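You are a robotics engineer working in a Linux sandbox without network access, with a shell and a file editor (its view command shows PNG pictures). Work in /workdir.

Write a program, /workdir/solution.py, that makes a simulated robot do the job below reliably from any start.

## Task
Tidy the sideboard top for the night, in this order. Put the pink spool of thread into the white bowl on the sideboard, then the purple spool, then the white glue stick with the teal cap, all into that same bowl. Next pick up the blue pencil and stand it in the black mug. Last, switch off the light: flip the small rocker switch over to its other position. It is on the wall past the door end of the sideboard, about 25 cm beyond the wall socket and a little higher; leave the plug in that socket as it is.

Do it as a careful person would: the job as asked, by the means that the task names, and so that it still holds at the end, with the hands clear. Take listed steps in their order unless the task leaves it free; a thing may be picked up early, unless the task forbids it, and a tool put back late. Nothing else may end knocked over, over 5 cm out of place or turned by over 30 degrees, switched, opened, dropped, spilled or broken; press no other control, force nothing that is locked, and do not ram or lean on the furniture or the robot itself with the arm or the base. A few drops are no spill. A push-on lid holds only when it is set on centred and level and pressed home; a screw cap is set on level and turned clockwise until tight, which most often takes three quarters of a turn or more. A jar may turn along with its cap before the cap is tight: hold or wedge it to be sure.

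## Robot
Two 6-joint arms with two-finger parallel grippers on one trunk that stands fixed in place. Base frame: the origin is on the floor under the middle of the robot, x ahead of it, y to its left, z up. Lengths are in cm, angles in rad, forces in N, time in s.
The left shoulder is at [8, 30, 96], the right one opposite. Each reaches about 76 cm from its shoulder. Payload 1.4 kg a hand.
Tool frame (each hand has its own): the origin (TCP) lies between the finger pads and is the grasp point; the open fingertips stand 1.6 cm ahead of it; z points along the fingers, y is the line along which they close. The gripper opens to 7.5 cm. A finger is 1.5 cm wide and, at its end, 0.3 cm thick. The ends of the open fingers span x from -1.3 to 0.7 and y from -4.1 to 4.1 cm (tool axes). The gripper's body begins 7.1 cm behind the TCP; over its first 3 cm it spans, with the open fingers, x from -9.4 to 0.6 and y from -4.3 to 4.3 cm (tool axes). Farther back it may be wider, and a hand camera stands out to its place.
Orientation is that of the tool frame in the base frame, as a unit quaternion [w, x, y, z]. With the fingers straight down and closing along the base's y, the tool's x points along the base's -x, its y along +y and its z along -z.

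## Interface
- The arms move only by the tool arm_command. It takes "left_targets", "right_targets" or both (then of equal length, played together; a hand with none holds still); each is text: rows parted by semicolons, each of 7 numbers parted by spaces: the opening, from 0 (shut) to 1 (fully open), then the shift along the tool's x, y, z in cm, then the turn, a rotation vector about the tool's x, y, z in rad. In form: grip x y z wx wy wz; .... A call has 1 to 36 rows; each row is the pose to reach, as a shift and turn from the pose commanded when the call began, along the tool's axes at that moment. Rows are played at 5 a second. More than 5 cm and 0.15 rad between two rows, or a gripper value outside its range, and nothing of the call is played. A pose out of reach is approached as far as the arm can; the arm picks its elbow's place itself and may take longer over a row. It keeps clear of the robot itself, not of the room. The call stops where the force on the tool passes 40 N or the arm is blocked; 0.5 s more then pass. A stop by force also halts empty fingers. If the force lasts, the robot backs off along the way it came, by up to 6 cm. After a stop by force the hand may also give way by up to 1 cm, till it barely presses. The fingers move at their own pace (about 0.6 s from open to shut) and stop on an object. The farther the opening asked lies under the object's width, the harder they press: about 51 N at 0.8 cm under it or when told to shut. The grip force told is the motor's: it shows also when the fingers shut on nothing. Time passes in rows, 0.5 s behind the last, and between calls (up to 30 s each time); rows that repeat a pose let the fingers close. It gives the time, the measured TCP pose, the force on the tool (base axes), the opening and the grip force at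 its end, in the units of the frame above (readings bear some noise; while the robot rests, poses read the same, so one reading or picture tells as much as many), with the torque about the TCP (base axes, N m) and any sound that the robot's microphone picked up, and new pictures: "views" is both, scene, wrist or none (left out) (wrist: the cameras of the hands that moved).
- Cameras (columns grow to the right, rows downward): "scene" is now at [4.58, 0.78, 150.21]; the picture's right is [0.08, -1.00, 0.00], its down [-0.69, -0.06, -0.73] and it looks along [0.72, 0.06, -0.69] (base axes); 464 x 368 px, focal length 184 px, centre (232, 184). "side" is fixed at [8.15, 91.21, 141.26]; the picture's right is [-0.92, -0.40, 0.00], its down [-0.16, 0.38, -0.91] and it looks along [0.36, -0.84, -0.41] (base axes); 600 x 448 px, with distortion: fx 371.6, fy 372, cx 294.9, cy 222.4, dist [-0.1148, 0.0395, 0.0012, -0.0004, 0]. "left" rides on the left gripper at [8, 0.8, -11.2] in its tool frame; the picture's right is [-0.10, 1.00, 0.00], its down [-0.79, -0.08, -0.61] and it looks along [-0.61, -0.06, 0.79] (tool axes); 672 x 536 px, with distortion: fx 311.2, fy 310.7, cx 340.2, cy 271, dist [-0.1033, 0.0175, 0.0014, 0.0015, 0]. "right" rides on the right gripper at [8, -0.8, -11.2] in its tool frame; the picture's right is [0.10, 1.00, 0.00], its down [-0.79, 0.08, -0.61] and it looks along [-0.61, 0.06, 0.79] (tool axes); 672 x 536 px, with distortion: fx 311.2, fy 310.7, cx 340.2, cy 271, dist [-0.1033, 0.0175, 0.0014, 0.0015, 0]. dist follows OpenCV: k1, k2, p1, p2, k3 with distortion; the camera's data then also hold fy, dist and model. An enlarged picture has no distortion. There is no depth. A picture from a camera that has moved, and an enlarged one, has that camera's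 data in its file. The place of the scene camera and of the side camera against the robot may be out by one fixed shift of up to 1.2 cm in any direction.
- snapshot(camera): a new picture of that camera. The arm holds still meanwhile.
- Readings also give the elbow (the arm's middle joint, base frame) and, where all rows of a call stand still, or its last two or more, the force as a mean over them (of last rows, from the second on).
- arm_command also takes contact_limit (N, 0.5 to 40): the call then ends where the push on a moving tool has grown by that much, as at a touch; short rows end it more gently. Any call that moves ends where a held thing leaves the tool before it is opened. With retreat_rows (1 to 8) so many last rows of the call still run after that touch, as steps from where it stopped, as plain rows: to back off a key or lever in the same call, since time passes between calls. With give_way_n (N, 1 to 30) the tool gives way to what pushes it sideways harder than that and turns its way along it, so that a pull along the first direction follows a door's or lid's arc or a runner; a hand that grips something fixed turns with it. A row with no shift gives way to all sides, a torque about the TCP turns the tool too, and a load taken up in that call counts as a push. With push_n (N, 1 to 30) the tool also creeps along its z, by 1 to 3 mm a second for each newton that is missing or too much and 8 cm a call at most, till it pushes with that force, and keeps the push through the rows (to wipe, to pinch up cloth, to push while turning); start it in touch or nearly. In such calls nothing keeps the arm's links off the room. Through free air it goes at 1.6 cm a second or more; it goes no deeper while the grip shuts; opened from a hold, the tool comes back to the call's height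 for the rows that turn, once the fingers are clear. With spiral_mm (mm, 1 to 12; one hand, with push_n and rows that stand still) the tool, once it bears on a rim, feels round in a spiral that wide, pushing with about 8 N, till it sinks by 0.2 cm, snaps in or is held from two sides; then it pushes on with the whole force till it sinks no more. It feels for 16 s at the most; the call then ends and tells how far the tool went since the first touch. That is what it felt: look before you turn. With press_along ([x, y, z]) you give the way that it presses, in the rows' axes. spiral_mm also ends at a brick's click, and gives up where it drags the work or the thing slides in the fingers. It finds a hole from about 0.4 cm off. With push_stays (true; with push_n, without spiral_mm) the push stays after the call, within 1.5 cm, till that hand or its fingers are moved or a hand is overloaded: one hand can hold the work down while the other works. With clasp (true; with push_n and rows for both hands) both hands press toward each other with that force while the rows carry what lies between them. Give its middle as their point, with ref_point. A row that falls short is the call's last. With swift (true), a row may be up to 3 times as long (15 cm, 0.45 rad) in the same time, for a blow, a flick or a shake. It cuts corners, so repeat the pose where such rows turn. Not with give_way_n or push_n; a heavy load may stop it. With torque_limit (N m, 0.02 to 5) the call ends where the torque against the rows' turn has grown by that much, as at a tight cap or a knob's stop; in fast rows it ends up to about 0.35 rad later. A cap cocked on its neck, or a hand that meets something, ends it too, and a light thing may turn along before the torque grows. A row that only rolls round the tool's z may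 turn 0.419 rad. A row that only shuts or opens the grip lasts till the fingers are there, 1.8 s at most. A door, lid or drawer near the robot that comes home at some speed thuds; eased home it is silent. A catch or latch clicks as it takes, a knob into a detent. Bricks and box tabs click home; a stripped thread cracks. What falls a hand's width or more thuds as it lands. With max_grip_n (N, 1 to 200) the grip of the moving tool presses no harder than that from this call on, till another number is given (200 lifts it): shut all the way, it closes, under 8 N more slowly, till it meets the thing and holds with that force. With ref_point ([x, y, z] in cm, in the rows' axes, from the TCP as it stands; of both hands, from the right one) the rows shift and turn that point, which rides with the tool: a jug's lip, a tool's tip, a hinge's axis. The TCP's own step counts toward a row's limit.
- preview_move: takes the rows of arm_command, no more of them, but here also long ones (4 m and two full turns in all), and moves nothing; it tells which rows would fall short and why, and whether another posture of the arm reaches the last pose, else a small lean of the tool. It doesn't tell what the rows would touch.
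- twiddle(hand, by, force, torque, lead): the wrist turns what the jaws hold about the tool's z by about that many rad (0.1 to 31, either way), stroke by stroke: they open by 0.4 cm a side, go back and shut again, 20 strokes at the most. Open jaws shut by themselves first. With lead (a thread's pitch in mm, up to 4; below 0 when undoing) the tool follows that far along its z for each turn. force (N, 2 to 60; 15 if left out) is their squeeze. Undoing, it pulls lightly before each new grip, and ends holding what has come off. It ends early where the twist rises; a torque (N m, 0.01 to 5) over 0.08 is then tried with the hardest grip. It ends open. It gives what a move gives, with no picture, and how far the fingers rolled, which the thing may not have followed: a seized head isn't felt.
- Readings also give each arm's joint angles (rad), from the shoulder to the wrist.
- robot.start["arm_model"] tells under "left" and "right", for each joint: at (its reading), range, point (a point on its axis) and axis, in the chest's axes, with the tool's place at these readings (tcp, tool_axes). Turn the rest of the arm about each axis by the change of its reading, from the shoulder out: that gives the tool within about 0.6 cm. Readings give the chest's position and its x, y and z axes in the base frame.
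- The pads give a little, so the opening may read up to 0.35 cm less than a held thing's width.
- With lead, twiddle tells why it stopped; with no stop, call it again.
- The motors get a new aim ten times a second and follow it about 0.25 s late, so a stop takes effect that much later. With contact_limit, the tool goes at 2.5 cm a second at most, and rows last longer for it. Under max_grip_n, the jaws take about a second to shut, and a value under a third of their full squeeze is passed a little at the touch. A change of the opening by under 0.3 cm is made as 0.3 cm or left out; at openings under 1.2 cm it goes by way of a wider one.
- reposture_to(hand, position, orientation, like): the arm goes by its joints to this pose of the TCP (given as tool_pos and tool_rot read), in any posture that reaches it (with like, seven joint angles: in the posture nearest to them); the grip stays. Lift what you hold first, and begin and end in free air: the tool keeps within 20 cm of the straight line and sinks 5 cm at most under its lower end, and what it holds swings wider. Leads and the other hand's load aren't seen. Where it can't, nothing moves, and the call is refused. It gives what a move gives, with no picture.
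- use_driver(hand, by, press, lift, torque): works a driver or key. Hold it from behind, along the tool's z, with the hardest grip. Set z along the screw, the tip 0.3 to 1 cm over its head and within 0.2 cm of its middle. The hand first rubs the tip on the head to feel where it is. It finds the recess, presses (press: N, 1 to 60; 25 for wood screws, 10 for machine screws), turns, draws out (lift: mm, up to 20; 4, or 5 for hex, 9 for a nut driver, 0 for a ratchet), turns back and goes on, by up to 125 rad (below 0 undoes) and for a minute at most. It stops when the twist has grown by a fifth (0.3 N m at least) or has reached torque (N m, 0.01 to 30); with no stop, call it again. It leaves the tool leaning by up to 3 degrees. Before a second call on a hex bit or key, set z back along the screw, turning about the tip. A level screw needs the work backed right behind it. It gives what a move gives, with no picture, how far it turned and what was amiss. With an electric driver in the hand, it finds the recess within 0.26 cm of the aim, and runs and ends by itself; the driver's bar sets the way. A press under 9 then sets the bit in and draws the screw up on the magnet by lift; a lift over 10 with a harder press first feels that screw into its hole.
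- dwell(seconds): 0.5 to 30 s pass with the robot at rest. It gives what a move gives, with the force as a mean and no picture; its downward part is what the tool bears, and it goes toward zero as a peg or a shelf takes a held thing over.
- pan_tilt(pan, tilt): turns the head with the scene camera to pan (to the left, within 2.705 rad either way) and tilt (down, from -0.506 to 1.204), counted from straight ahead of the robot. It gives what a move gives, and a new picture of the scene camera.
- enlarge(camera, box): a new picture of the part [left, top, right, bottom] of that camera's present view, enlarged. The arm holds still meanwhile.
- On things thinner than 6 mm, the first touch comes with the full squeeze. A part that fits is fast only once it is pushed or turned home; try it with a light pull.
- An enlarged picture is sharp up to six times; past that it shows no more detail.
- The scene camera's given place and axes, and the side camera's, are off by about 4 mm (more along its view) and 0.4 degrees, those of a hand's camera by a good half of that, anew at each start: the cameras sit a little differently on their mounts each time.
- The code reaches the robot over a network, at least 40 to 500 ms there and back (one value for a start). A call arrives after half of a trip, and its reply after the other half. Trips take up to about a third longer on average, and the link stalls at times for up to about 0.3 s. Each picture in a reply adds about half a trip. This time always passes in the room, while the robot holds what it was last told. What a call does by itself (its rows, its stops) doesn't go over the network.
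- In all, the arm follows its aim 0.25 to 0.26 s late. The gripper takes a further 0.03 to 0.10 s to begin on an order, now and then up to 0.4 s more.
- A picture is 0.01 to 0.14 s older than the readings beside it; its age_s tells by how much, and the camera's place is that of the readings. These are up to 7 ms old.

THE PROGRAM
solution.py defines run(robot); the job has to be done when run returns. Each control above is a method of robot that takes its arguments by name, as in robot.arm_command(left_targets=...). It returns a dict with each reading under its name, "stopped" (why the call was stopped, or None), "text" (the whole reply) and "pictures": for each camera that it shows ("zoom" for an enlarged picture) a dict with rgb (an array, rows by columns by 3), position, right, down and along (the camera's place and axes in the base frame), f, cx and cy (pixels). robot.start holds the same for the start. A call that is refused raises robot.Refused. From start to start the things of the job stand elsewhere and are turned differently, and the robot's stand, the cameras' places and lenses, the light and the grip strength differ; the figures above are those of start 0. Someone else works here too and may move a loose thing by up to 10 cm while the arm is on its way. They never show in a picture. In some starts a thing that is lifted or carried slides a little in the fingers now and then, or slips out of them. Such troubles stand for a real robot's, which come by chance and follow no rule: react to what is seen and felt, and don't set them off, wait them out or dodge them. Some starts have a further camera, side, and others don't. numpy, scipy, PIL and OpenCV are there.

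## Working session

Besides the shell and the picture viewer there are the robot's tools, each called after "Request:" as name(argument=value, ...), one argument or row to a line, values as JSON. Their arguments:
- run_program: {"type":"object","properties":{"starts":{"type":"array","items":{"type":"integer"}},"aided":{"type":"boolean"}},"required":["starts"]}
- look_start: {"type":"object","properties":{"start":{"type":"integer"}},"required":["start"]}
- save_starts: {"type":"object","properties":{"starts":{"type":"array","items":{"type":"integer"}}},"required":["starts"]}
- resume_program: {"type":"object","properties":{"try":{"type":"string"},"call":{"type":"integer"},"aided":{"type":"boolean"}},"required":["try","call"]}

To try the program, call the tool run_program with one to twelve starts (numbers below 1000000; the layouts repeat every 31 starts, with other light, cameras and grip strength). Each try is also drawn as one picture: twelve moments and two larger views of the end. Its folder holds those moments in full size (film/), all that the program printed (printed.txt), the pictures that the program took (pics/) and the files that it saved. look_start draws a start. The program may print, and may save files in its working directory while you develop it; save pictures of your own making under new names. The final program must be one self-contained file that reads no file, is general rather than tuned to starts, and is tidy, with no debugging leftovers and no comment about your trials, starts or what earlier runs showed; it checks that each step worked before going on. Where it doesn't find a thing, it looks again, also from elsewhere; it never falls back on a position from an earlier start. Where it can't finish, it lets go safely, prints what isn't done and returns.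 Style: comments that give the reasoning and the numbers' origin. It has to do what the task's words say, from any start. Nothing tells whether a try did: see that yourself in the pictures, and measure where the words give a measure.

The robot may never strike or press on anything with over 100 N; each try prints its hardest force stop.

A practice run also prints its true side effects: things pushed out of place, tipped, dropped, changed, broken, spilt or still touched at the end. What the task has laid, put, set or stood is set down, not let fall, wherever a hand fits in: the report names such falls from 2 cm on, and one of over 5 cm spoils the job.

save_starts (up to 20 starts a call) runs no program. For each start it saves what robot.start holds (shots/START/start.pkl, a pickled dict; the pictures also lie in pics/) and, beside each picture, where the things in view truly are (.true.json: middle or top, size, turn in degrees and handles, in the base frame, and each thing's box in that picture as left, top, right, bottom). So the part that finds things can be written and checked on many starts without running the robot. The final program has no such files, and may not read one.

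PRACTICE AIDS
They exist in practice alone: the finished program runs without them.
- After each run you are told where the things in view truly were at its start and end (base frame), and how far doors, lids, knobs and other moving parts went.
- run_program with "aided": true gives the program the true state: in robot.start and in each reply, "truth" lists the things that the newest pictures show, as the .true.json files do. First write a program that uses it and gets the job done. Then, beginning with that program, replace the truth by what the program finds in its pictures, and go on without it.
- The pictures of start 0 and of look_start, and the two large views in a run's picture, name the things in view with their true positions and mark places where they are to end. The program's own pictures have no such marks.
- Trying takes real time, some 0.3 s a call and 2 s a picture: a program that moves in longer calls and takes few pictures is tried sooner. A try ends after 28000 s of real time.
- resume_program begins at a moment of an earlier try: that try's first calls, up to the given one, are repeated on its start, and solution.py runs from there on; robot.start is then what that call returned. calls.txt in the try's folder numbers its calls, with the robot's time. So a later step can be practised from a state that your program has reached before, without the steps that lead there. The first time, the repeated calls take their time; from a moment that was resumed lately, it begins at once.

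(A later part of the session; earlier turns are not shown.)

```bash
cd /workdir && sed -n 330,640p dev/p1_sight.py
```

```text
        self.pixels, self.rays = pixels, view.rays(pixels)

    def drawn(self, thing):
        """Which of the samples would show the coloured part, if the hand hid none of it."""
        entries = [ray_entry(self.view.position, self.rays, thing, p) for p in self.shape.parts]
        return entries[0] < np.min(entries[1:], 0)

    def fit(self, axis, height, by_size=False):
        """Slide the thing, its middle at this height, until its picture lies on the blob.

        With by_size it also moves along the line of sight until the two are equally large. So
        it does when the camera looks nearly level, where the height says little about distance.
        """
        view, middle = self.view, self.pixels[self.seen].mean(0)
        to_colour = np.mean(self.shape.parts[0][1:]) * axis
        colour = view.at_height(middle, height + to_colour[2])
        if view.rays(middle)[2] > -0.35:
            by_size, colour = True, view.position + 15 * view.rays(middle)
        for _ in range(8 if by_size else 2):
            drawn = self.drawn(Thing(colour - to_colour, axis)) & self.open
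            if not drawn.any():
                break
            wanted = view.project(colour) + middle - self.pixels[drawn].mean(0)
            reach = norm(colour - view.position) * np.sqrt(drawn.sum() / self.seen.sum())
            colour = (view.position + reach * view.rays(wanted) if by_size
                      else view.at_height(wanted, colour[2]))
        thing = Thing(colour - to_colour, axis)
        drawn = self.drawn(thing)
        # A sliver fits nearly anywhere, so what is hidden counts as half a miss.
        weights = np.where(self.open, 1.0, 0.5)
        overlap = (drawn & self.seen).sum() / max(weights[drawn | self.seen].sum(), 1)
        return replace(thing, score=overlap * (abs(thing.centre[2] - height) < 2.5))


def patches(view, name):
    """The largest blobs of a thing's colour."""
    shape = SHAPES[name]
    for saturation in shape.saturations:
        mask = view.coloured(shape, saturation).astype(np.uint8)
        outlines = cv2.findContours(mask, cv2.RETR_EXTERNAL, cv2.CHAIN_APPROX_SIMPLE)[0]
        for outline in sorted(outlines, key=cv2.contourArea, reverse=True)[:6]:
            if cv2.contourArea(outline) >= 12:
                # A cap is convex, so its hull restores what a highlight takes out of it.
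                outline = cv2.convexHull(outline) if name == GLUE else outline
                yield Patch(view, shape, cv2.drawContours(np.zeros_like(mask), [outline], 0, 1, -1))


def cap_first(view, thing):
    """A lying glue stick's cap looks alike both ways round; teal print marks its body."""
    to_cap = np.mean(SHAPES[GLUE].parts[0][1:]) * thing.axis
    ways = thing, replace(thing, centre=thing.centre + 2 * to_cap, axis=-thing.axis)
    teal = view.coloured(SHAPES[GLUE], 0.12).astype(np.uint8)
    along, across = grid(np.linspace(-4, 0.3, 30), np.linspace(-1, 1, 11))

    def marks(way):
        points = way.centre + np.outer(along, way.axis) + np.outer(across, np.cross(UP, way.axis))
        return view.sample(teal, points + 0.6 * UP, 0).sum()
    return max(ways, key=marks)


def find_cylinder(view, name, allowed):
    """A spool or the glue stick, standing or lying on the top, at a place that is allowed."""
    shape, found = SHAPES[name], []
    for patch in patches(view, name):
        def lying(angles):
            return best_of(patch.fit(heading(angle), TOP + shape.radius) for angle in angles)

        standing = patch.fit(UP, TOP + shape.length / 2)
        if not allowed(standing.centre):
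            continue
        found.append((standing.score + 0.08, standing))  # in doubt, it still stands
        if 0.2 < standing.score < 0.85:
            best = lying(np.arange(12) * np.pi / 12)
            if best.score > 0.4:
                best = lying(bearing(best.axis) + np.radians(np.arange(-9, 10, 3)))
                found.append((best.score, cap_first(view, best) if name == GLUE else best))
    best = max(found, key=lambda pair: pair[0], default=(0, None))[1]
    return best if best and best.score > 0.45 else None


def still_shows(view, name, thing):
    """Whether a thing's colour shows where it is thought to be, though partly hidden."""
    shape = SHAPES[name]
    span = np.array([-1, 1]) * (PENCIL_PAINT / 2 - 1.5) if name == PENCIL else shape.parts[0][1:]
    points = thing.centre + np.outer(np.linspace(*span, 30), thing.axis)
    reach = int(1.4 * view.lens[0, 0] / norm(thing.centre - view.position))  # 0.7 cm each way
    colour = cv2.dilate(view.coloured(shape, min(shape.saturations)).astype(np.uint8),
                        np.ones((reach, reach)))
    shows, in_view = view.sample(colour, points, 0) > 0, view.sample(view.blind, points, 1) == 0
    # Nothing hides a lying pencil but the fingers, whereas a spool may be behind another.
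    return shows.sum() > max(6, (0.85 if name == PENCIL else 0.4) * in_view.sum())


def find_within(view, name, vessel_name, vessel):
    """The pixel at which a thing's colour shows through a vessel's mouth, if it does."""
    shape, mouth = SHAPES[name], SHAPES[vessel_name]
    pixels = view.pixels_of(shape, np.median(shape.saturations))
    points = view.at_height(pixels, vessel.centre[2] + mouth.length / 2)
    inside = norm(flat(points - vessel.centre)) < mouth.radius - 0.4
    area = inside.sum() * (norm(vessel.centre - view.position) / view.lens[0, 0]) ** 2
    return pixels[inside].mean(0) if area > 0.6 else None  # square cm; glints are smaller


def size_up(view, name, thing):
    """Refine a cylinder's place in all three directions from an enlarged picture."""
    fits = [patch.fit(thing.axis, thing.centre[2], by_size=True) for patch in patches(view, name)]
    # Only a whole, well matched blob tells the distance.
    return best_of(fit for fit in fits if fit.score > 0.88 and norm(fit.centre - thing.centre) < 4)


def thin_run(points):
    """The middle and direction of a pencil-like run among points, and their places along it."""
    # One point for each 1 mm cell, so that near and far parts weigh alike.
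    points = np.unique(np.round(points, 1), axis=0)
    if len(points) < 30:
        return None
    best = np.zeros(len(points), bool)
    for first, second in np.random.default_rng(0).choice(points, (200, 2)):
        if 3 < norm(second - first) < PENCIL_PAINT:
            offset, axis = points - (first + second) / 2, unit(second - first)
            on_line = (norm(np.cross(offset, axis)) < 0.55) & (norm(offset) < 0.7 * PENCIL_PAINT)
            best = max(best, on_line, key=np.sum)
    if best.sum() < 30:
        return None
    for _ in range(2):
        middle = points[best].mean(0)
        axis = np.linalg.svd(points[best] - middle, full_matrices=False)[2][0]
        along = (points - middle) @ axis
        aside = np.where(abs(along) < 0.65 * PENCIL_PAINT, norm(np.cross(points - middle, axis)), 9)
        best = aside < 0.75
    alone = best.sum() > 0.85 * (aside < 2).sum()  # else it is a part of something broader
    return (middle, axis, along[best]) if alone else None


def held_pencil_axis(view, expected, closing):
    """The direction of a pencil that may have swivelled about the line that the fingers close on.

    Returns None if too little of it shows, or if the camera looks along the plane of that turn.
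    """
    shape, sight = SHAPES[PENCIL], expected.centre - view.position
    points = view.position + norm(sight) * view.rays(view.pixels_of(shape, max(shape.saturations)))
    found = thin_run(points[norm(points - expected.centre) < 0.6 * shape.length])
    if found is None or np.ptp(found[2]) < 5 or abs(unit(sight) @ closing) < 0.3:
        return None
    axis = unit(np.cross(np.cross(found[0] - view.position, found[1]), closing))
    return axis * np.sign(axis @ expected.axis)


def find_pencil(view, saturation):
    """The pencil lying on the top: the longest straight, thin run of blue."""
    shape = SHAPES[PENCIL]
    points = view.at_height(view.pixels_of(shape, saturation), TOP + shape.radius)
    found = thin_run(points[norm(points - view.position) < 130])
    if found is None:
        return None
    middle, axis, along = found
    low, high = np.percentile(along, (0.5, 99.5))
    covered = len(np.unique(np.round(along / 0.5))) * 0.5
    # Where one end is out of the picture or behind the hand, the other tells where it is.
    cut = view.sample(view.blind, middle + np.outer([low - 0.7, high + 0.7], axis), 1) > 0
    if cut[0] != cut[1] and high - low < PENCIL_PAINT:
        low, high = (high - PENCIL_PAINT, high) if cut[0] else (low, low + PENCIL_PAINT)
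    if covered < 0.4 * PENCIL_PAINT or abs(high - low - PENCIL_PAINT) > 2.5:
        return None
    middle = flat(middle + axis * (low + high) / 2) + (TOP + shape.radius) * UP
    # Bare wood follows the paint at the point, a grey ferrule at the other end.
    beyond = np.outer((high - low) / 2 + np.linspace(0.2, 0.9, 8), axis)
    warmth = np.ascontiguousarray(view.hsv[..., 1] * (abs(view.hsv[..., 0] - 30) < 25))
    behind, ahead = (view.sample(warmth, middle + way * beyond, 0).sum() for way in (-1, 1))
    axis = -axis if behind > ahead else axis
    centre = middle + axis * (PENCIL_PAINT / 2 + 1.6 - shape.length / 2)
    return Thing(centre, axis, min(covered / PENCIL_PAINT, 1.0))


def match_outline(view, origin, first, second, half, outline, contrast, cell):
    """Where on a plane the picture's edges best follow an outline, and how well (0 to 1).

    The outline holds (first, second, direction of the normal) for each of its points. Edges
    count by their direction, light to dark or dark to light, and fully from contrast (a
    change of brightness by that share for each cell) on. That finds white against white.
    """
    size = int(abs(outline[:, :2]).max() / cell) + 2
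    image, blind, places = view.flattened(origin, first, second, np.add(half, size * cell), cell)
    image = np.log(image + 25)
    # Less a broad blur, the soft edges of shadows are gone.
    image = cv2.GaussianBlur(image, (0, 0), 1.0) - cv2.GaussianBlur(image, (0, 0), 4.0)
    slope = (cv2.Scharr(image, -1, 1, 0) + 1j * cv2.Scharr(image, -1, 0, 1)) / 32  # for each cell
    seen = 1 - cv2.dilate(blind.astype(np.float32), np.ones((5, 5)))
    edges = seen * (slope ** 2).mean(2) / ((abs(slope) ** 2).mean(2) + contrast ** 2)
    column, row = (np.round(outline[:, :2] / cell).astype(int) + size).T

    def along_outline(field, weights):
        template = np.zeros((2 * size + 1,) * 2, np.float32)
        np.add.at(template, (row, column), weights / len(outline))
        return cv2.matchTemplate(field.astype(np.float32), template, cv2.TM_CCORR)
    score = (along_outline(edges.real, np.cos(2 * outline[:, 2]))
             + along_outline(edges.imag, np.sin(2 * outline[:, 2])))
    score /= np.maximum(along_outline(seen, np.ones(len(outline))), 0.6)  # hidden parts abstain
    row, column = np.unravel_index(score.argmax(), score.shape)
    return places[row + size, column + size], float(score.max())


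def best_match(fits, share):
    """Edges are some cells wide, so neighbouring planes match nearly alike: take their middle."""
    places, scores = map(np.array, zip(*fits))
    best = scores.argmax()
    weights = np.maximum(scores - share * scores[best], 0) + 1e-9 * (scores == scores[best])
    # Only the unbroken run of good matches round the best one belongs to the same outline.
    runs = np.cumsum(weights == 0)
    return np.average(places, 0, weights * (runs == runs[best])), scores[best]


def circle(radius, count):
    angles = np.linspace(0, 2 * np.pi, count, endpoint=False)
    return np.column_stack([radius * heading(angles)[:, :2], angles])


def find_spool_top(view, near):
    """A standing spool close to a place, by its white end with the dark bore.

    That still shows where the bowl's rim or a neighbour hides the thread.
    """
    shape = SHAPES[PINK]
    outline = np.vstack([circle(shape.radius, 50), circle(SPOOL_BORE, 50)])
    top, score = match_outline(view, flat(near) + (TOP + shape.length) * UP, *np.eye(3)[:2],
                               (DRIFT, DRIFT), outline, 0.012, 0.06)
    value = np.ascontiguousarray(view.hsv[..., 2])
    bore, end = (np.median(view.sample(value, top + circle(radius, 12) * [1, 1, 0], 0))
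                 for radius in (0.1, 0.9))
    found = score > 0.55 and bore < 0.6 * end
    return Thing(top - shape.length / 2 * UP, UP, 0.9) if found else None


def find_vessel(view, name, near, half, heights=(0.0,)):
    """The bowl or the mug, by the circle of its rim, within half (x, y) of a place.

    With several heights, the rim's known size tells how far above or below the top it seems.
    """
    shape = SHAPES[name]
    # The bowl is white on white. The mug's black glaze ends within its rounded rim, at 3.7 cm.
    radius, contrast = (shape.radius, 0.006) if name == BOWL else (3.7, 0.05)
    fits = [match_outline(view, flat(near) + (TOP + shape.length + extra) * UP, *np.eye(3)[:2],
                          half, circle(radius, 180), contrast, 0.15) for extra in heights]
    rim, score = best_match(fits, 0.94)
    # The mug's wall is black on the camera's side, but for glints and what is in front of it.
    facing = bearing(view.position - rim) + np.linspace(-1.0, 1.0, 15)
    wall = rim + shape.radius * heading(facing) - 2.5 * UP
    dark = np.mean(view.sample(np.ascontiguousarray(view.hsv[..., 2]), wall, 0) < 0.4) > 0.3
    if score < 0.3 or (name == MUG and not dark):
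        return None
    return Thing(rim - shape.length / 2 * UP, UP, score)


def find_iron(view):
    """The outline of the iron, the one tall obstacle and by far the largest teal thing.

    Its colour begins 1.6 cm above the top. Laid on that level, its picture gives the near side
    truly, and the far side too far away, which does no harm.
    """
    mask = view.coloured(SHAPES[GLUE], 0.17).astype(np.uint8)
    mask = cv2.morphologyEx(mask, cv2.MORPH_OPEN, np.ones((3, 3)))
    outlines = cv2.findContours(mask, cv2.RETR_EXTERNAL, cv2.CHAIN_APPROX_SIMPLE)[0]
    for outline in sorted(outlines, key=cv2.contourArea, reverse=True)[:1]:
        points = view.at_height(cv2.convexHull(outline)[:, 0].astype(float), TOP + 1.6)
        if 15 < norm(np.ptp(points, axis=0)) < 50:
            return points
    return None


def find_plate(view, room, near, half, depths, contrast, cell):
    """The middle of the switch's plate on a wall ahead; its known size tells the depth."""
    along = np.linspace(-0.46, 0.46, 40) * PLATE
    square = np.array([point for side, value in product((-PLATE / 2, PLATE / 2), along)
                       for point in ((side, value, 0), (value, side, np.pi / 2))])
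    sight = (near - view.position) / ((near - view.position) @ room[:, 0])
    fits = [match_outline(view, near + depth * sight, room[:, 1], UP, half, square, contrast, cell)
            for depth in depths]
    middle, score = best_match(fits, 0.93)
    return Thing(middle, room[:, 0], score) if score > 0.45 else None


def rocker_lean(view, room, plate):
    """By how much the rocker's upper half stands out farther than its lower half.

    Seen from one side, the white rocker's far edge lies the farther out on the dark plate the
    more it stands out. Returns None unless the rocker is seen whole and from the side.
    """
    cell = 0.04
    image, _, places = view.flattened(plate.centre, room[:, 1], UP, (PLATE / 2,) * 2, cell)
    grey = cv2.GaussianBlur(image.mean(2), (0, 0), 1.0)
    sight = (plate.centre - view.position) @ room
    if abs(sight[1]) < 0.15 * sight[0]:
        return None
    grey = grey if sight[1] > 0 else grey[:, ::-1]  # now the far edge is at high columns
    middle = grey.shape[0] // 2
    shift = int(ROCKER_PROUD * sight[2] / sight[0] / cell)
    rows = middle + shift + np.arange(-int(2.0 / cell), int(2.0 / cell) + 1)
    columns = slice(middle + int(1.5 / cell), middle + int(3.4 / cell))
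    drop = -np.gradient(grey, axis=1)[rows, columns]
    weights = np.maximum(drop - 0.6 * drop.max(1, keepdims=True), 0) + 1e-9
    edge = (weights * np.arange(drop.shape[1])).sum(1) / weights.sum(1)
    slope, start = np.polyfit(rows, edge, 1)
    if np.median(abs(edge - start - slope * rows)) * cell > 0.06 or drop.max(1).mean() < 2:
        return None
    return slope * ROCKER[1] * sight[0] / abs(sight[1])
```

```bash
cd /workdir && sed -n 1,380p dev/p2_job.py
```

```text
# ---------------------------------------------------------------- the arms

FULLY_OPEN = 7.5
JOINTS = [0, 1, 3, 4, 5, 6]  # the readings list a seventh, fixed joint


class Arm:
    """One arm with its hand and camera. Its poses are the readings, set right by what it saw."""

    def __init__(self, robot, side):
        self.robot, self.side, self.reading = robot, side, robot.start
        model, chest = robot.start["arm_model"][side], np.array(robot.start["chest position"])
        self.rest = np.array(model["at"])[JOINTS]
        self.limits = np.array(model["range"])[JOINTS].T
        self.pivots = np.array(model["point"])[JOINTS] + chest
        self.spins = unit(np.array(model["axis"])[JOINTS])
        self.rest_tcp = np.array(model["tcp"]) + chest
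        self.rest_axes = Rotation.from_matrix(np.array(model["tool_axes"]).T).as_matrix()
        self.rest_levers = self.chain(self.rest[None])[2]
        # The hand is truly turned by several degrees, as if each joint read a little off. Nearly
        # all of that is in the three joints of the wrist.
        self.bias = np.zeros(6)
        self.doubt = np.diag(np.radians([0.6, 0.9, 0.9, 3.5, 1.7, 2.6]) ** 2)  # its covariance
        self.offset = np.zeros(3)  # what then still lies between the hand's measure and the head's
        self.located = False  # whether that offset has been measured
        self.opening = FULLY_OPEN  # as last asked
        self.held = None  # (name, Thing in tool axes)
        self.parked = False

    def read(self, key):
        return np.array(self.reading[f"{self.side}_{key}"], float)

    @property
    def position(self):
        return self.read("tool_pos") + self.drift(self.chain(self.joints[None])[2])[0]

    @property
    def read_axes(self):
        w, x, y, z = self.read("tool_rot")
        return Rotation.from_quat([x, y, z, w]).as_matrix()

    @property
    def joint_axes(self):
        return self.chain(self.joints[None])[3][0]

    @property
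    def twist(self):
        """The turn from the tool's axes as read to its true axes."""
        return turn(self.bias @ self.joint_axes)

    @property
    def axes(self):
        return self.twist @ self.read_axes

    @property
    def joints(self):
        return self.read("joint angles")[JOINTS]

    def facing(self, point):
        """The yaw in which the arm reaches out to a point."""
        return bearing(point - self.pivots[0])

    def chain(self, joints):
        """For rows of joint angles: the tool's pose as read; how each joint shifts and turns it."""
        axes, shift, pivots, spins = np.eye(3)[None], np.zeros(3), [], []
        for angles, pivot, spin in zip((joints - self.rest).T, self.pivots, self.spins):
            moved = axes @ pivot + shift
            axes = axes @ turn(np.outer(angles, spin))
            shift = moved - axes @ pivot
            pivots.append(moved + np.zeros_like(shift))
            spins.append(axes @ spin)
        positions, spins = axes @ self.rest_tcp + shift, np.stack(spins, 1)
        levers = np.cross(spins, positions[:, None] - np.stack(pivots, 1))
        return positions, axes @ self.rest_axes, levers, spins

    def drift(self, levers):
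        """From the TCP as read to where it is. The bias shifts it in any posture but the first."""
        return self.bias @ (levers - self.rest_levers) + self.offset

    def forward(self, joints):
        """The tool's true positions and axes for rows of joint angles, and the Jacobians."""
        positions, axes, levers, spins = self.chain(joints)
        return (positions + self.drift(levers), turn(self.bias @ spins) @ axes,
                np.concatenate([levers, 20 * spins], -1))

    def solve(self, positions, axes):
        """Joint angles for rows of poses, and their distance from the limits (-1: not reached)."""
        joints = np.tile(self.rest, (len(positions), 1))
        joints[:, 0] += self.spins[0, 2] * (self.facing(positions) - self.facing(self.rest_tcp))
        for _ in range(25):
            reached, turned, slopes = self.forward(joints)
            # A turn weighs like a shift at 20 cm, about the hand's length.
            miss = np.hstack([positions - reached, 20 * turn_vector(axes @ turned.swapaxes(1, 2))])
            step = np.linalg.solve(slopes @ slopes.swapaxes(1, 2) + np.eye(6),
                                   slopes @ miss[..., None])[..., 0]
            joints = np.clip(joints + step / np.maximum(2 * abs(step).max(1, keepdims=True), 1),
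                             *self.limits)
        slack = np.minimum(joints - self.limits[0], self.limits[1] - joints)
        # The arm is stretched at an elbow angle of 0.24, and weak and hard to steer near that.
        slack[:, 2] = np.minimum(slack[:, 2], 0.4 * (joints[:, 2] - 0.1))
        return joints, np.where(norm(miss) < 0.1, slack.min(1), -1.0)

    def command(self, rows, openings=None):
        openings = np.full(len(rows), self.opening) if openings is None else openings
        text = ";".join(" ".join(f"{value:.4f}" for value in (opening / FULLY_OPEN, *row))
                        for opening, row in zip(openings, rows))
        self.reading = self.robot.arm_command(**{f"{self.side}_targets": text})
        self.parked = False

    def follow(self, positions, axes, pace):
        """Go along a finely sampled path (poses as read), at pace cm a row at most.

        The path is laid from the measured pose, so each move takes out the sag and lag that the
        one before has left.
        """
        turns = norm(turn_vector(axes[1:] @ axes[:-1].swapaxes(1, 2)))
        steps = np.maximum(norm(np.diff(positions, axis=0)) / pace, turns / min(0.04 * pace, 0.11))
        progress = np.concatenate([[0], np.cumsum(steps)])
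        # The first and last rows are short, so that a held thing isn't jerked.
        ramp = np.arange(1, int(progress[-1]) + 4)
        strides = np.minimum(np.minimum(ramp, ramp[::-1]) / 3, 1)
        marks = np.searchsorted(progress, np.cumsum(strides) / strides.sum() * progress[-1])
        marks = np.append(np.minimum(marks[:-1], len(positions) - 1), len(positions) - 1)
        origin, frame = self.read("tool_pos"), self.read_axes
        for chunk in np.array_split(marks, -(-len(marks) // 26)):  # under half a turn a call
            self.command(np.hstack([(positions[chunk] - origin) @ frame,
                                    turn_vector(frame.T @ axes[chunk])]))
            origin, frame = positions[chunk[-1]], axes[chunk[-1]]
            self.check_hold()
            if self.reading["stopped"] or "out of reach" in self.reading["text"]:
                reason = self.reading["stopped"] or "out of reach"
                raise Setback(f"the {self.side} arm stopped: {reason}")

    def go(self, position, axes=None, pace=1.5):
        """Move in a straight line."""
        share = np.linspace(0, 1, 300)[:, None]
        swing = np.zeros(3) if axes is None else turn_vector(self.axes.T @ axes)
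        self.follow(self.read("tool_pos") + share * (position - self.position),
                    self.read_axes @ turn(share * swing), pace)

    def settle(self, position, axes, tolerance):
        """Take out what the joints' friction leaves of a move; it has a dead band of some mm."""
        for _ in range(3):
            miss = position - self.position
            if norm(miss * [1, 1, 0.6]) < tolerance:
                break
            self.go(position, axes)

    def feel(self, line, way, most, give=0.9, stride=0.7):
        """Go on through a point, by most at most, until something holds the hand back or clicks.

        The joints' friction reads like a force of up to 20 N, which drowns a light touch. But
        they are soft, about 4 N a cm, so a touch shows as a lag of give behind the command.
        That lag is taken back, or the hand would lurch on when it lets go.
        """
        start, asked, lag = self.position, 0.0, 0.0

        def shift(vector):
            self.command(np.outer([0.3, 0.6, 0.85, 1], [*vector @ self.read_axes, 0, 0, 0]))

        while asked < most + give and lag < give:
            # Near the stretch a short step asks much of the joints, and a long one would swerve.
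            step = np.clip(1.2 * (self.joints[2] - 0.35), 0.2, stride)
            shift(step * way + 0.5 * np.cross(way, np.cross(line - self.position, way)))
            asked += step
            lag = asked - (self.position - start) @ way
            if self.reading["stopped"] or "click" in str(self.reading.get("heard")):
                return
        shift(-lag * way)
        self.check_hold()

    def shut(self):
        self.opening = 0
        self.command(np.zeros((4, 6)))

    def let_go(self, opening, way_out):
        """Open slowly, so that a thing that leans on a finger is let down by it, and leave."""
        self.held, self.opening = None, opening
        openings = np.minimum(np.arange(self.read("opening") + 0.35, opening + 1, 0.35), opening)
        self.command(np.zeros((len(openings), 6)), openings)
        self.go(way_out, pace=1.2)

    def holds(self, width):
        """Whether the fingers rest on something this thick; the pads give by up to 0.35 cm."""
        return 0.5 * width < self.read("opening") < 1.15 * width + 0.3

    def check_hold(self):
        if self.held and self.read("opening") < SHAPES[self.held[0]].radius:
            name, self.held = self.held[0], None
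            raise Setback(f"the {name} slipped out of the fingers")

    def outline(self):
        """What rides with the tool, as groups of spheres in tool axes."""
        groups = list(hand_spheres(max(self.opening, self.read("opening"))))
        return groups + [thing_spheres(*self.held)] if self.held else groups

    def look(self, room):
        """Take a picture, and learn from it how the hand is truly turned (a Kalman filter)."""
        for _ in range(4):  # near the stretch the arm goes on swinging after a move
            before, self.reading = self.position, self.robot.dwell(seconds=0.5)
            if norm(self.position - before) < 0.2:
                break
        picture = self.robot.snapshot(camera=self.side)["pictures"][self.side]
        # The joints' play and friction change their bias by some 0.3 degrees from look to look.
        doubt, spins = self.doubt + np.radians(0.3) ** 2 * np.eye(6), self.joint_axes
        spread = spins.T @ doubt @ spins
        steps = [np.radians(np.arange(-most, most + 1))
                 for most in np.ceil(2.5 * np.degrees(np.sqrt(spread.diagonal())))]
        correction, noise = align_with_room(self.own_view(picture), room,
                                            np.column_stack(grid(*steps)), spread)
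        gain = doubt @ spins @ np.linalg.inv(spread + noise)
        self.bias, self.doubt = self.bias + gain @ correction, doubt - gain @ spins.T @ doubt
        return self.own_view(picture)

    def look_closer(self, view, centre, half):
        reply = self.robot.enlarge(camera=self.side, box=view.box_round(centre, half))
        return self.own_view(reply["pictures"]["zoom"])

    def own_view(self, picture):
        """The picture with its camera turned about the TCP, and shifted, to where it truly is."""
        view, position, axes = View(picture), self.position, self.axes
        view.position = position + self.twist @ (view.position - self.read("tool_pos"))
        view.axes = self.twist @ view.axes
        left, right, rest = hand_spheres(self.read("opening"))
        for spheres in (left, right, rest[rest[:, 2] > -10], *self.outline()[3:]):
            view.mask_out(np.column_stack([position + spheres[:, :3] @ axes.T, spheres[:, 3]]))
        return view


@dataclass(frozen=True)
class Plan:
    """A pose at which a hand takes or leaves a thing, and the place from which it comes in."""
    cost: float
    arm: Arm
    position: np.ndarray
    axes: np.ndarray
    entry: np.ndarray

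    def following(self, before, after):
        """The same plan for a thing that has shifted and turned a little."""
        spin = turn(np.cross(before.axis, after.axis) * np.sign(before.axis @ after.axis) * UP)
        position = after.centre + spin @ (self.position - before.centre)
        return replace(self, position=position, axes=spin @ self.axes,
                       entry=position + spin @ (self.entry - self.position))


# ---------------------------------------------------------------- what is where

WORK_MIDDLE = np.array([48.0, 15.0, TOP])  # the part of the top that the arms can reach
WORK_HALF = np.array([24.0, 40.0, 6.0])


class World:
    """The things' places, as the head measures them, and the room that they leave."""

    def __init__(self, head):
        self.head, self.things = np.array(head), {}
        self.footing = []  # places at which things stood at first, and which are thus on the top
        self.iron = None  # points of its outline
        self.wall = None  # a Thing whose axis points into the wall
        self.room = np.eye(3)  # the room's axes

    def inside(self, name, vessel):
        return (name != vessel and name in self.things and vessel in self.things
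                and norm(flat(self.things[name].centre - self.things[vessel].centre))
                < SHAPES[vessel].radius)

    def astray(self, name):
        """Whether a thing is clearly seen outside its vessel."""
        thing, vessel = self.things.get(name), vessel_for(name)
        return bool(thing and thing.score > 0.8 and vessel in self.things
                    and not self.inside(name, vessel))

    def update(self, name, thing):
        """Take over a thing's new place; a vessel takes along what is in it."""
        shift = thing.centre - self.things[name].centre
        for other in [other for other in self.things if self.inside(other, name)]:
            self.things[other] = self.things[other].shifted(shift)
        self.things[name] = thing

    def register(self, arm, view, name, seen):
        """Reconcile what a hand's camera saw with what was known. Returns whether it had moved.

        Things rest on the top, so a difference in height is the hand's own. So is a small
        difference sideways, whereas a large one means that the thing was moved.
        """
        known, shape = self.things[name], SHAPES[name]
        height = TOP + (shape.length / 2 if seen.upright else shape.radius)
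        aside = flat(known.centre - seen.centre)
        # Until the first look the errors of head and hand, 2 and 2.5 cm at worst, are unknown.
        moved = (norm(aside) > (DRIFT if arm.located else 4.5)
                 or abs(known.axis @ seen.axis) < 0.98)
        shift = (height - seen.centre[2]) * UP + (0 if moved else aside)
        arm.offset, view.position = arm.offset + shift, view.position + shift
        self.update(name, seen.shifted(shift))
        return moved

    def from_iron(self, points):
        """How far points lie outside the iron's outline."""
        if self.iron is None:
            return np.full(points.shape[:-1], 99.0)
        sides = heading(np.arange(16) * np.pi / 8).T
        return (points @ sides - (self.iron @ sides).max(0)).max(-1)

    def from_bowl(self, points):
        """The distance to the bowl's shell, which is 0.3 cm thick."""
        away, height = norm(flat(points - self.things[BOWL].centre)), points[..., 2] - TOP
        gaps = []
        for start, (run, rise) in zip(BOWL_PROFILE, np.diff(BOWL_PROFILE, axis=0)):
            out, up = away - start[0], height - start[1]
            share = np.clip((out * run + up * rise) / (run ** 2 + rise ** 2), 0, 1)
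            gaps.append(np.hypot(out - share * run, up - share * rise))
        return np.min(gaps, 0) - 0.1

    def clearance(self, positions, axes, spheres, ignore=()):
        """For each pose, the least gap between spheres that ride with the tool and all else."""
        points = positions[:, None] + spheres[:, :3] @ axes.swapaxes(1, 2)
        height = points[..., 2] - TOP

        def beyond(side, end):
            return np.hypot(side.clip(0), end.clip(0)) + np.maximum(side, end).clip(None, 0)

        iron = self.from_iron(points)
        # Fingertips, and what they hold, have to come near the top.
        gaps = [height + 2.0 * (spheres[:, 2] > -4), beyond(iron, height - IRON_BODY),
                beyond(iron + 3.5, height - IRON_HANDLE)]
        if self.wall:
            gaps.append((self.wall.centre - points) @ self.wall.axis - 1)
        for name, thing in self.things.items():
            if name in ignore:
                continue
            if name == BOWL:
                gaps.append(self.from_bowl(points))
                continue
            offset = points - thing.centre
            along = offset @ thing.axis
            away = np.sqrt(np.maximum(np.einsum("...i,...i", offset, offset) - along ** 2, 0))
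            gap = beyond(away - SHAPES[name].radius, abs(along) - SHAPES[name].length / 2)
            # Brushing what lies in the bowl does little harm, and the mug's handle is on one
            # side only, so these count as farther off.
            gaps.append(gap + 0.7 * self.inside(name, BOWL))
            if name == MUG:
                gaps.append(beyond(away - MUG_HANDLE, height - SHAPES[MUG].length + 1) + 1)
        return (np.min(gaps, 0) - spheres[:, 3]).min(1)

    def search(self, view, name, near=None, within=99.0):
        """Look for one thing in one picture, anywhere or within a distance of a place."""
        if name in (BOWL, MUG):
            if near is None:
                return find_vessel(view, name, WORK_MIDDLE, WORK_HALF[:2])
            return find_vessel(view, name, near, (within, within))

        def allowed(place):  # the iron's dial and buttons are as teal as the glue stick's cap
            return (self.from_iron(place) > 0 and (abs(place - WORK_MIDDLE) < WORK_HALF + 8).all()
                    and (near is None or norm(flat(place - near)) < within))

        if name == PENCIL:
            vivid, pale = SHAPES[name].saturations
            found = find_pencil(view, vivid) or find_pencil(view, pale)
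        else:
            found = find_cylinder(view, name, allowed)
        home = vessel_for(name)
        pixel = find_within(view, name, home, self.things[home]) if home in self.things else None
        if pixel is None:
            return found
        vessel = self.things[home].centre
        if name == PENCIL:
            return Thing(flat(vessel) + (TOP + MUG_FLOOR + SHAPES[name].length / 2) * UP, UP)
        # A clear fit goes first: the tall glue stick may also show in front of the bowl's mouth.
        if found and found.score > 0.8:
            sight = view.position - found.centre
            inside = norm(flat(found.centre - vessel)) < SHAPES[BOWL].radius
            return found.shifted(inside * BOWL_FLOOR * sight / sight[2])
        # What shows of a thing in the bowl is its near side, at about the height of its colour.
        middle = TOP + BOWL_FLOOR + SHAPES[name].length / 2
        place = view.at_height(pixel, middle + np.mean(SHAPES[name].parts[0][1:]))
        place = flat(place - vessel) + unit(flat(vessel - view.position))
        return Thing(flat(vessel) + place * min(1, 3.5 / norm(place)) + middle * UP, UP, 0.75)
```

```bash
cd /workdir && sed -n 380,720p dev/p2_job.py
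```

```text
        return Thing(flat(vessel) + place * min(1, 3.5 / norm(place)) + middle * UP, UP, 0.75)

    def notice(self, view, names):
        """Note which of these things a hand's camera clearly sees in a new place, if any."""
        moved = False
        for name in filter(self.things.get, names):
            known = self.things[name].centre
            found = self.search(view, name, known, 11)
            if (found and found.score > 0.8 and norm(found.centre - view.position) < 35
                    and norm(flat(found.centre - known)) > DRIFT):
                self.update(name, found)
                moved = True
        return moved

    def find_again(self, view, name):
        """Look for a thing at its known place, and as far round it as it may have been moved."""
        known = self.things[name]
        seen = self.search(view, name, known.centre, 15)
        if name in (PINK, PURPLE) and known.upright and not (seen and seen.score > 0.85):
            return find_spool_top(view, known.centre) or seen
        return seen


def vessel_for(name):
    return MUG if name == PENCIL else BOWL


# ---------------------------------------------------------------- choosing poses

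HOVER = 7.0  # from this far above a grasp the camera sees the thing clear of the fingers
LAST_LOOK = 2.5  # and from this far above it, still beyond their tips
# Above the middle, so that a thing hangs straight; on the glue stick also above the spools.
GRIP_HEIGHT = {PINK: 3.1, PURPLE: 3.1, GLUE: 6.2}
PENCIL_GRIPS = (3.6, 5.0)  # from its middle; 12.2 cm or more below keep the fingers off the mug
APPROACH_PLAY, RELEASE_PLAY = 2.4, 1.0  # by how much the fingers open wider than the thing
PENCIL_RELEASE = 6.0  # an opening at which the lower finger has handed the pencil to the rim


def cheapest(arm, positions, axes, entries, costs, surcharge=None, limit=np.inf):
    """The cheapest of the poses that the arm can take, if it costs less than the limit.

    A price on joints near their stops is added, and the surcharge, a function of the poses.
    Both take long to work out, so the poses go in batches, the most promising first.
    """
    order, best = np.argsort(costs), None
    for batch in np.array_split(order, max(len(order) // 100, 1)):
        batch = batch[costs[batch] < limit]
        total = costs[batch]
        if surcharge and len(batch):
            total = total + surcharge(positions[batch], axes[batch], entries[batch])
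        batch, total = batch[total < limit], total[total < limit]
        if len(batch):
            slack = arm.solve(np.vstack([positions[batch], entries[batch]]),
                              np.vstack([axes[batch]] * 2))[1].reshape(2, -1).min(0)
            total = total + np.where(slack > 0.05, 20 * (0.28 - slack).clip(0) ** 2, np.inf)
            if total.min() < limit:
                limit, index = total.min(), batch[total.argmin()]
                best = Plan(limit, arm, positions[index], axes[index], entries[index])
    return best


def crowding(world, spheres, wanted, ignore):
    """A price on coming nearer to things than wanted, on the way in; infinite for a collision."""
    def price(positions, axes, entries):
        gap = np.min([world.clearance(positions + share * (entries - positions), axes, spheres,
                                      ignore) for share in (0, 0.3, 1)], 0)
        return np.where(gap > 0.1, 2 * (wanted - gap).clip(0) ** 2, np.inf)
    return price


def hiding(world, name):
    """A price on a neighbour that stands between the hand's camera and the thing it goes for."""
    ray = np.column_stack([np.linspace(HAND_CAMERA, [1.0, 0.0, 1.0], 12), np.zeros(12)])

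    def price(positions, axes, entries):
        gap = np.minimum(*(world.clearance(places, axes, ray, [name])
                           for places in (positions + LAST_LOOK * UP, entries)))
        return 1.5 * (1 - gap).clip(0, 1)
    return price


def plan_bowl(world, arm, name, held, limit):
    """Where in the bowl, and how, to set down what the hand holds (given in tool axes)."""
    bowl = world.things[BOWL].centre
    spots = np.vstack([np.zeros(3), 1.2 * heading(np.arange(6) * np.pi / 3),
                       2.3 * heading(np.arange(12) * np.pi / 6)])
    # In steps of 10 degrees from the tilt at which the thing stands upright.
    upright = np.degrees(np.arctan2(held.axis[0], -held.axis[2]))
    tilts = np.radians(upright % 10 + np.arange(-10, 60, 10))
    swing, tilt, spot = grid(np.radians(np.arange(-80, 81, 20)), tilts, range(len(spots)))
    axes, spot = hand_axes(arm.facing(bowl) + swing, tilt), spots[spot]
    body = thing_spheres(name, held)
    positions = flat(bowl + spot - axes @ held.centre)
    # Lower the thing until one of its edges meets the bowl's inside.
    edges = positions[:, None] + body[body[:, 3] == 0, :3] @ axes.swapaxes(1, 2)
    bottom = TOP + np.interp(norm(flat(edges - bowl)), *BOWL_PROFILE.T)
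    positions[:, 2] = (bottom - edges[..., 2]).max(1)
    lowest = edges[..., 2].min(1) + positions[:, 2] - TOP
    entries = positions + np.outer(SHAPES[BOWL].length + 2.5 - lowest, UP)
    # It should rest on the floor, on its end or on its side, so that it has nowhere to fall.
    lean = np.arccos(abs(axes @ held.axis)[:, 2].clip(0, 1))
    costs = 0.2 * swing ** 2 + 1.5 * (lowest - 0.7).clip(0) + 4 * np.minimum(lean, np.pi / 2 - lean)
    if name != GLUE:
        # Leave a spot for what follows: three things in a ring stand 4 cm apart. The first goes
        # on the near side, so that the tall stick hides neither spool from the head.
        taken = [thing.centre - bowl for other, thing in world.things.items()
                 if other != name and world.inside(other, BOWL)]
        room = np.min([norm(flat(spots - place)) + 0 * spot[:, :1]
                       for place in (*taken, spot[:, None])], 0).max(1)
        costs += 3 * (3.9 - room).clip(0) + (0 if taken else 0.2 * (spot[:, 0] + 2.3))
    of_hand = crowding(world, np.vstack(hand_spheres(width(name, held) + RELEASE_PLAY)),
                       1.5, [name])
    of_body = crowding(world, body, 1.6, [name, BOWL])
    return cheapest(arm, positions, axes, entries, costs,
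                    lambda *poses: of_hand(*poses) + of_body(*poses), limit)


def plan_mug(world, arm, name, held, limit):
    """How to stand the held pencil in the mug.

    It leans sideways, onto one finger, which lets it down on the rim as the hand opens. Were it
    to tip over freely, its foot would skid across the mug and leave it far from upright.
    """
    mug = world.things[MUG].centre
    down = held.axis * np.sign(held.axis[0])  # the end on the camera's side goes in
    foot = held.centre + SHAPES[name].length / 2 * down
    # Leaning it forward as well lifts the camera, which hangs under the hand, off the top.
    swing, forward, side = grid(np.radians(np.arange(-90, 91, 15)), np.radians([0, 7, 14, 21]),
                                np.radians([-14, 14]))
    yaw = arm.facing(mug) + swing
    axes = (turn(side[:, None] * heading(yaw))
            @ hand_axes(yaw, np.pi / 2 - np.arctan2(down[2], down[0]) - forward))
    # The foot enters at the mug's middle. At the end the shaft is 1.2 cm short of the rim.
    slope = flat(axes @ down) / (axes @ down)[:, 2:]
    aside = ((MUG_INSIDE - SHAPES[name].radius - 1.2) * unit(slope)
             - (SHAPES[MUG].length - MUG_FLOOR) * slope)
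    positions = flat(mug) + aside + (TOP + MUG_FLOOR) * UP - axes @ foot
    entries = flat(mug) + (TOP + SHAPES[MUG].length + 2.5) * UP - axes @ foot
    # The head checks how the pencil hangs, for which it has to see the hand from the side.
    from_side = abs(axes[..., 1] @ unit(mug + SHAPES[name].length * UP - world.head))
    costs = 0.4 * swing ** 2 + 12 * forward ** 2 + 3 * (0.45 - from_side).clip(0)
    return cheapest(arm, positions, axes, entries, costs,
                    crowding(world, np.vstack(hand_spheres(PENCIL_RELEASE)), 2.2, [name]), limit)


def plan_leaving(world, arm, name, held, limit=np.inf):
    return (plan_mug if name == PENCIL else plan_bowl)(world, arm, name, held, limit)


def plan_sight(world, arm, vessel, yaw):
    """A pose, near this yaw, from which the hand's camera has a vessel's whole rim in view."""
    rim = world.things[vessel].centre + SHAPES[vessel].length / 2 * UP
    swing, tilt, height = grid(np.radians(np.arange(-60, 61, 20)),
                               np.radians(np.arange(10, 51, 10)), np.arange(14, 23, 2.0))
    axes = hand_axes(yaw + swing, tilt)
    # Clear of the fingers, the camera sees from 3 degrees behind their direction to 33 ahead.
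    cameras = rim + height[:, None] * (UP - np.tan(tilt + 0.25)[:, None] * heading(yaw + swing))
    positions = cameras - axes @ HAND_CAMERA
    costs = 0.5 * swing ** 2 + 2 * (tilt - 0.55) ** 2 + 0.05 * height
    ignore = [arm.held[0]] if arm.held else []
    return cheapest(arm, positions, axes, positions, costs,
                    crowding(world, np.vstack(arm.outline()), 3 if arm.located else 5, ignore))


def in_tool_axes(thing, position, axes):
    """A thing as the hand will hold it: closing, the fingers centre and straighten it."""
    axis = thing.axis @ axes
    axis = unit(axis * ([0, 1, 0] if abs(axis[1]) > 0.7 else [1, 0, 1]))
    centre = (thing.centre - position) @ axes
    return Thing(centre * [1, 0, 1], axis)


def width(name, held):
    """How far apart a held thing keeps the fingers."""
    return SHAPES[name].length if abs(held.axis[1]) > 0.7 else 2 * SHAPES[name].radius


def grasp_families(name, thing):
    """The ways to take a thing. Each gives poses that hold it alike, and a price on each pose."""
    if thing.upright:
        yaw = np.radians(np.arange(-180, 180, 10))
        for tilt in np.radians(range(0, 51, 10)):
            # The fingers reach farther to the side away from the camera, so aim 0.3 cm short.
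            places = flat(thing.centre - 0.3 * heading(yaw)) + (TOP + GRIP_HEIGHT[name]) * UP
            yield places, yaw, tilt, 0.4 * (tilt - 0.3) ** 2
        return
    # The closing fingers turn a light thing into line, so in a tight spot they may come askew.
    along, askew = grid(bearing(thing.axis) + np.array([0, np.pi]), np.radians(range(-20, 21, 10)))
    tilts = np.radians(range(-20, 21, 10) if name == PENCIL else range(-20, 51, 10))
    for tilt in tilts:
        tips = 1.6 * np.cos(tilt) + 0.75 * abs(np.sin(tilt))  # their lowest corner, below the TCP
        if name == PENCIL:
            # Grips nearer to the lower end only serve to fetch it out of a tight spot.
            for grip, extra in (*product(PENCIL_GRIPS, [0]), *product((0, -3, -5.5), [1.5])):
                places = flat(thing.centre + grip * heading(along)) + (TOP + tips) * UP
                yield places, along + askew, tilt, 5 * askew ** 2 + 0.3 * (tilt + 0.6) + extra
            continue
        # A spool that has rolled up to something is taken by its two ends.
        for yaw in [along + askew] + [along + askew + np.pi / 2] * (name != GLUE):
            places = flat(thing.centre - 0.3 * heading(yaw)) + (TOP + tips + 0.3) * UP
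            yield places, yaw, tilt, 5 * askew ** 2 + 0.4 * (tilt - 0.3) ** 2


def plan_grasp(world, arms, name, failed=()):
    """The hand and pose for taking a thing that are best for taking and for leaving it.

    Poses turned like one of the failed plans cost extra, so that a mishap isn't just repeated.
    """
    thing, plans, hidden = world.things[name], [], hiding(world, name)
    for arm, (positions, yaw, tilt, costs) in product(arms, grasp_families(name, thing)):
        axes = hand_axes(yaw, tilt)
        opening = width(name, in_tool_axes(thing, positions[0], axes[0])) + APPROACH_PLAY
        price = crowding(world, np.vstack(hand_spheres(opening)), 2.0, [name])
        swing = np.angle(np.exp(1j * (yaw - arm.facing(thing.centre))))
        costs = costs + 0.1 * swing ** 2 + 0.3 * arm.parked
        for plan in failed:
            costs += 2 * np.exp(-(norm(turn_vector(axes @ plan.axes.T)) / 0.35) ** 2)
        plans.append(cheapest(arm, positions, axes, positions + HOVER * UP, costs,
                              lambda *poses: 2 * price(*poses) + hidden(*poses)))
    plans = sorted(filter(None, plans), key=lambda plan: plan.cost)
    if not plans:
        return None
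    # Where no grasp suits the vessel, the safest one serves to put the thing in a better place.
    best = replace(plans[0], cost=plans[0].cost + 5)
    for plan in plans:
        held = in_tool_axes(thing, plan.position, plan.axes)
        if leaving := plan_leaving(world, plan.arm, name, held, best.cost - plan.cost):
            best = replace(plan, cost=plan.cost + leaving.cost)
    return best


def plan_lift(world, arm):
    """Where to lift a thing to.

    Aslant towards the wall, so that it isn't carried along the top's front edge, but clear of
    its neighbours: a part of it may even lie under the bowl's rim.
    """
    ring = heading(np.arange(12) * np.pi / 6)
    shifts = np.vstack([np.zeros(3), 1.5 * ring, 3.5 * ring, 6 * ring])
    start, axes = arm.position, np.tile(arm.axes, (len(shifts), 1, 1))
    ends = start + HOVER * UP + shifts
    gaps = [world.clearance(start + share * (ends - start), axes, np.vstack(arm.outline()))
            for share in (0.2, 0.4, 0.6, 0.8, 1)]
    costs = (0.5 * ((2 - np.array(gaps)).clip(0) ** 2).sum(0)
             + 0.1 * norm(shifts) - 0.15 * shifts @ world.room[:, 0])
    plan = cheapest(arm, ends, axes, ends, costs)
    return plan.position if plan else ends[0]


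def plan_top(world, arms, grasp):
    """Where on the top to put down what was taken by this plan, so that it is easy to retake."""
    arm, (name, held) = grasp.arm, grasp.arm.held
    # The top is convex, so all that lies between places where things have stood is on it.
    middle = np.mean(world.footing, 0)
    spots = np.array([middle + share * ((one + other) / 2 - middle) for share in (0.5, 0.85)
                      for one, other in combinations_with_replacement(world.footing, 2)])
    gaps = [norm(flat(spots - thing.centre)) - SHAPES[other].radius
            for other, thing in world.things.items()]
    room = np.min([world.from_iron(spots), *gaps], 0)
    spheres = [*hand_spheres(width(name, held) + APPROACH_PLAY), thing_spheres(name, held)]
    best, limit = grasp, np.inf
    for swing in np.radians(np.arange(-90, 91, 30)):
        spin = arm.facing(spots) + swing - bearing(np.cross(grasp.axes[:, 1], UP))
        axes = turn(np.outer(spin, UP)) @ grasp.axes
        positions = flat(spots - axes @ held.centre) + grasp.position[2] * UP
        plan = cheapest(arm, positions, axes, positions + HOVER * UP, -0.05 * room,
                        crowding(world, np.vstack(spheres), 2.5, [name]))
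        if plan:
            afterwards = copy(world)
            afterwards.things = {**world.things, name: held.placed(plan.position, plan.axes)}
            retake = plan_grasp(afterwards, arms, name)
            if retake and plan.cost + retake.cost < limit:
                best, limit = plan, plan.cost + retake.cost
    return best


def plan_route(world, arm, position, axes):
    """The tool's poses on the way to a pose: the flattest arc over the things that keeps clear."""
    goal, slack = arm.solve(position[None], axes[None])
    if slack[0] < 0:
        raise Setback(f"the {arm.side} arm can't reach {np.round(position)}")
    share = np.linspace(0, 1, 400)[:, None]
    spheres, best = np.vstack(arm.outline()), (-np.inf, None)
    for lift, lead in product((0, 0.06, 0.12, 0.2, 0.3, 0.45), (0, 0.2)):
        # Swinging the shoulder back lifts the hand in any posture; lead lifts it before it leaves.
        onward = np.clip((share - lead) / (1 - 2 * lead), 0, 1)
        joints = arm.joints + onward * (goal - arm.joints)
        joints[:, 1] -= lift * np.minimum(np.sin(np.pi * share[:, 0]) * (1 + 3.5 * lead), 1)
        gaps = world.clearance(*arm.forward(joints[::7])[:2], spheres)
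        # Near its ends the way can't be freer than they are.
        wanted = np.minimum(2.5 if arm.located else 5, np.minimum(
            gaps[0] + 8 * share[::7, 0], gaps[-1] + 8 * (1 - share[::7, 0])) - 0.3)
        best = max(best, ((gaps - wanted).min(), joints), key=lambda pair: pair[0])
        if best[0] >= 0:
            break
    if best[0] < -1.8:
        raise Setback(f"no free way for the {arm.side} arm to {np.round(position)}")
    return arm.chain(best[1])[:2]


# ---------------------------------------------------------------- the job

# Where a hand waits (place, yaw, tilt), out of the head camera's view of the top and the switch.
PARKING = {"left": ((25, 55, 105), 0.7, 0.45), "right": ((36, -40, 101), -0.3, 0.45)}
# Places from which a hand's camera looks over the top for a thing that the head doesn't see.
LOOKOUTS = (("right", (38, -4, 100), 0.7, 0.35), ("left", (42, 18, 101), -0.3, 0.3),
            ("left", (42, 38, 101), 0.2, 0.3), ("right", (48, -12, 101), 0.4, 0.5))
HEAD_ON_TOP = (0.2, 0.95)  # pan and tilt that bring the work to the picture's middle
ATTEMPTS = 6


class Job:
    def __init__(self, robot):
        self.robot, self.world = robot, World(robot.start["pictures"]["scene"]["position"])
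        self.arms = {side: Arm(robot, side) for side in ("left", "right")}
        self.tried = []  # the Plans by which a hand went for the present thing, the latest last

    # ---- moving and looking

    def travel(self, arm, position, axes):
        for other in self.arms.values():
            if other is not arm:
                self.park(other)
        arm.follow(*plan_route(self.world, arm, position, axes), 2.0 if arm.held else 3.2)

    def park(self, arm):
        if not arm.parked:
            place, yaw, tilt = PARKING[arm.side]
            route = plan_route(self.world, arm, np.array(place), hand_axes(yaw, tilt))
            arm.follow(*route, 3.2)
            arm.parked = True

    def clear_view(self):
        for arm in self.arms.values():
            self.park(arm)

    def prepare(self):
        """Learn the room's axes and the hands' twists, and clear the view."""
        world = self.world
        yaws = np.outer(np.radians(np.arange(-40, 41)), UP)
        view = View(self.robot.start["pictures"]["scene"])
```

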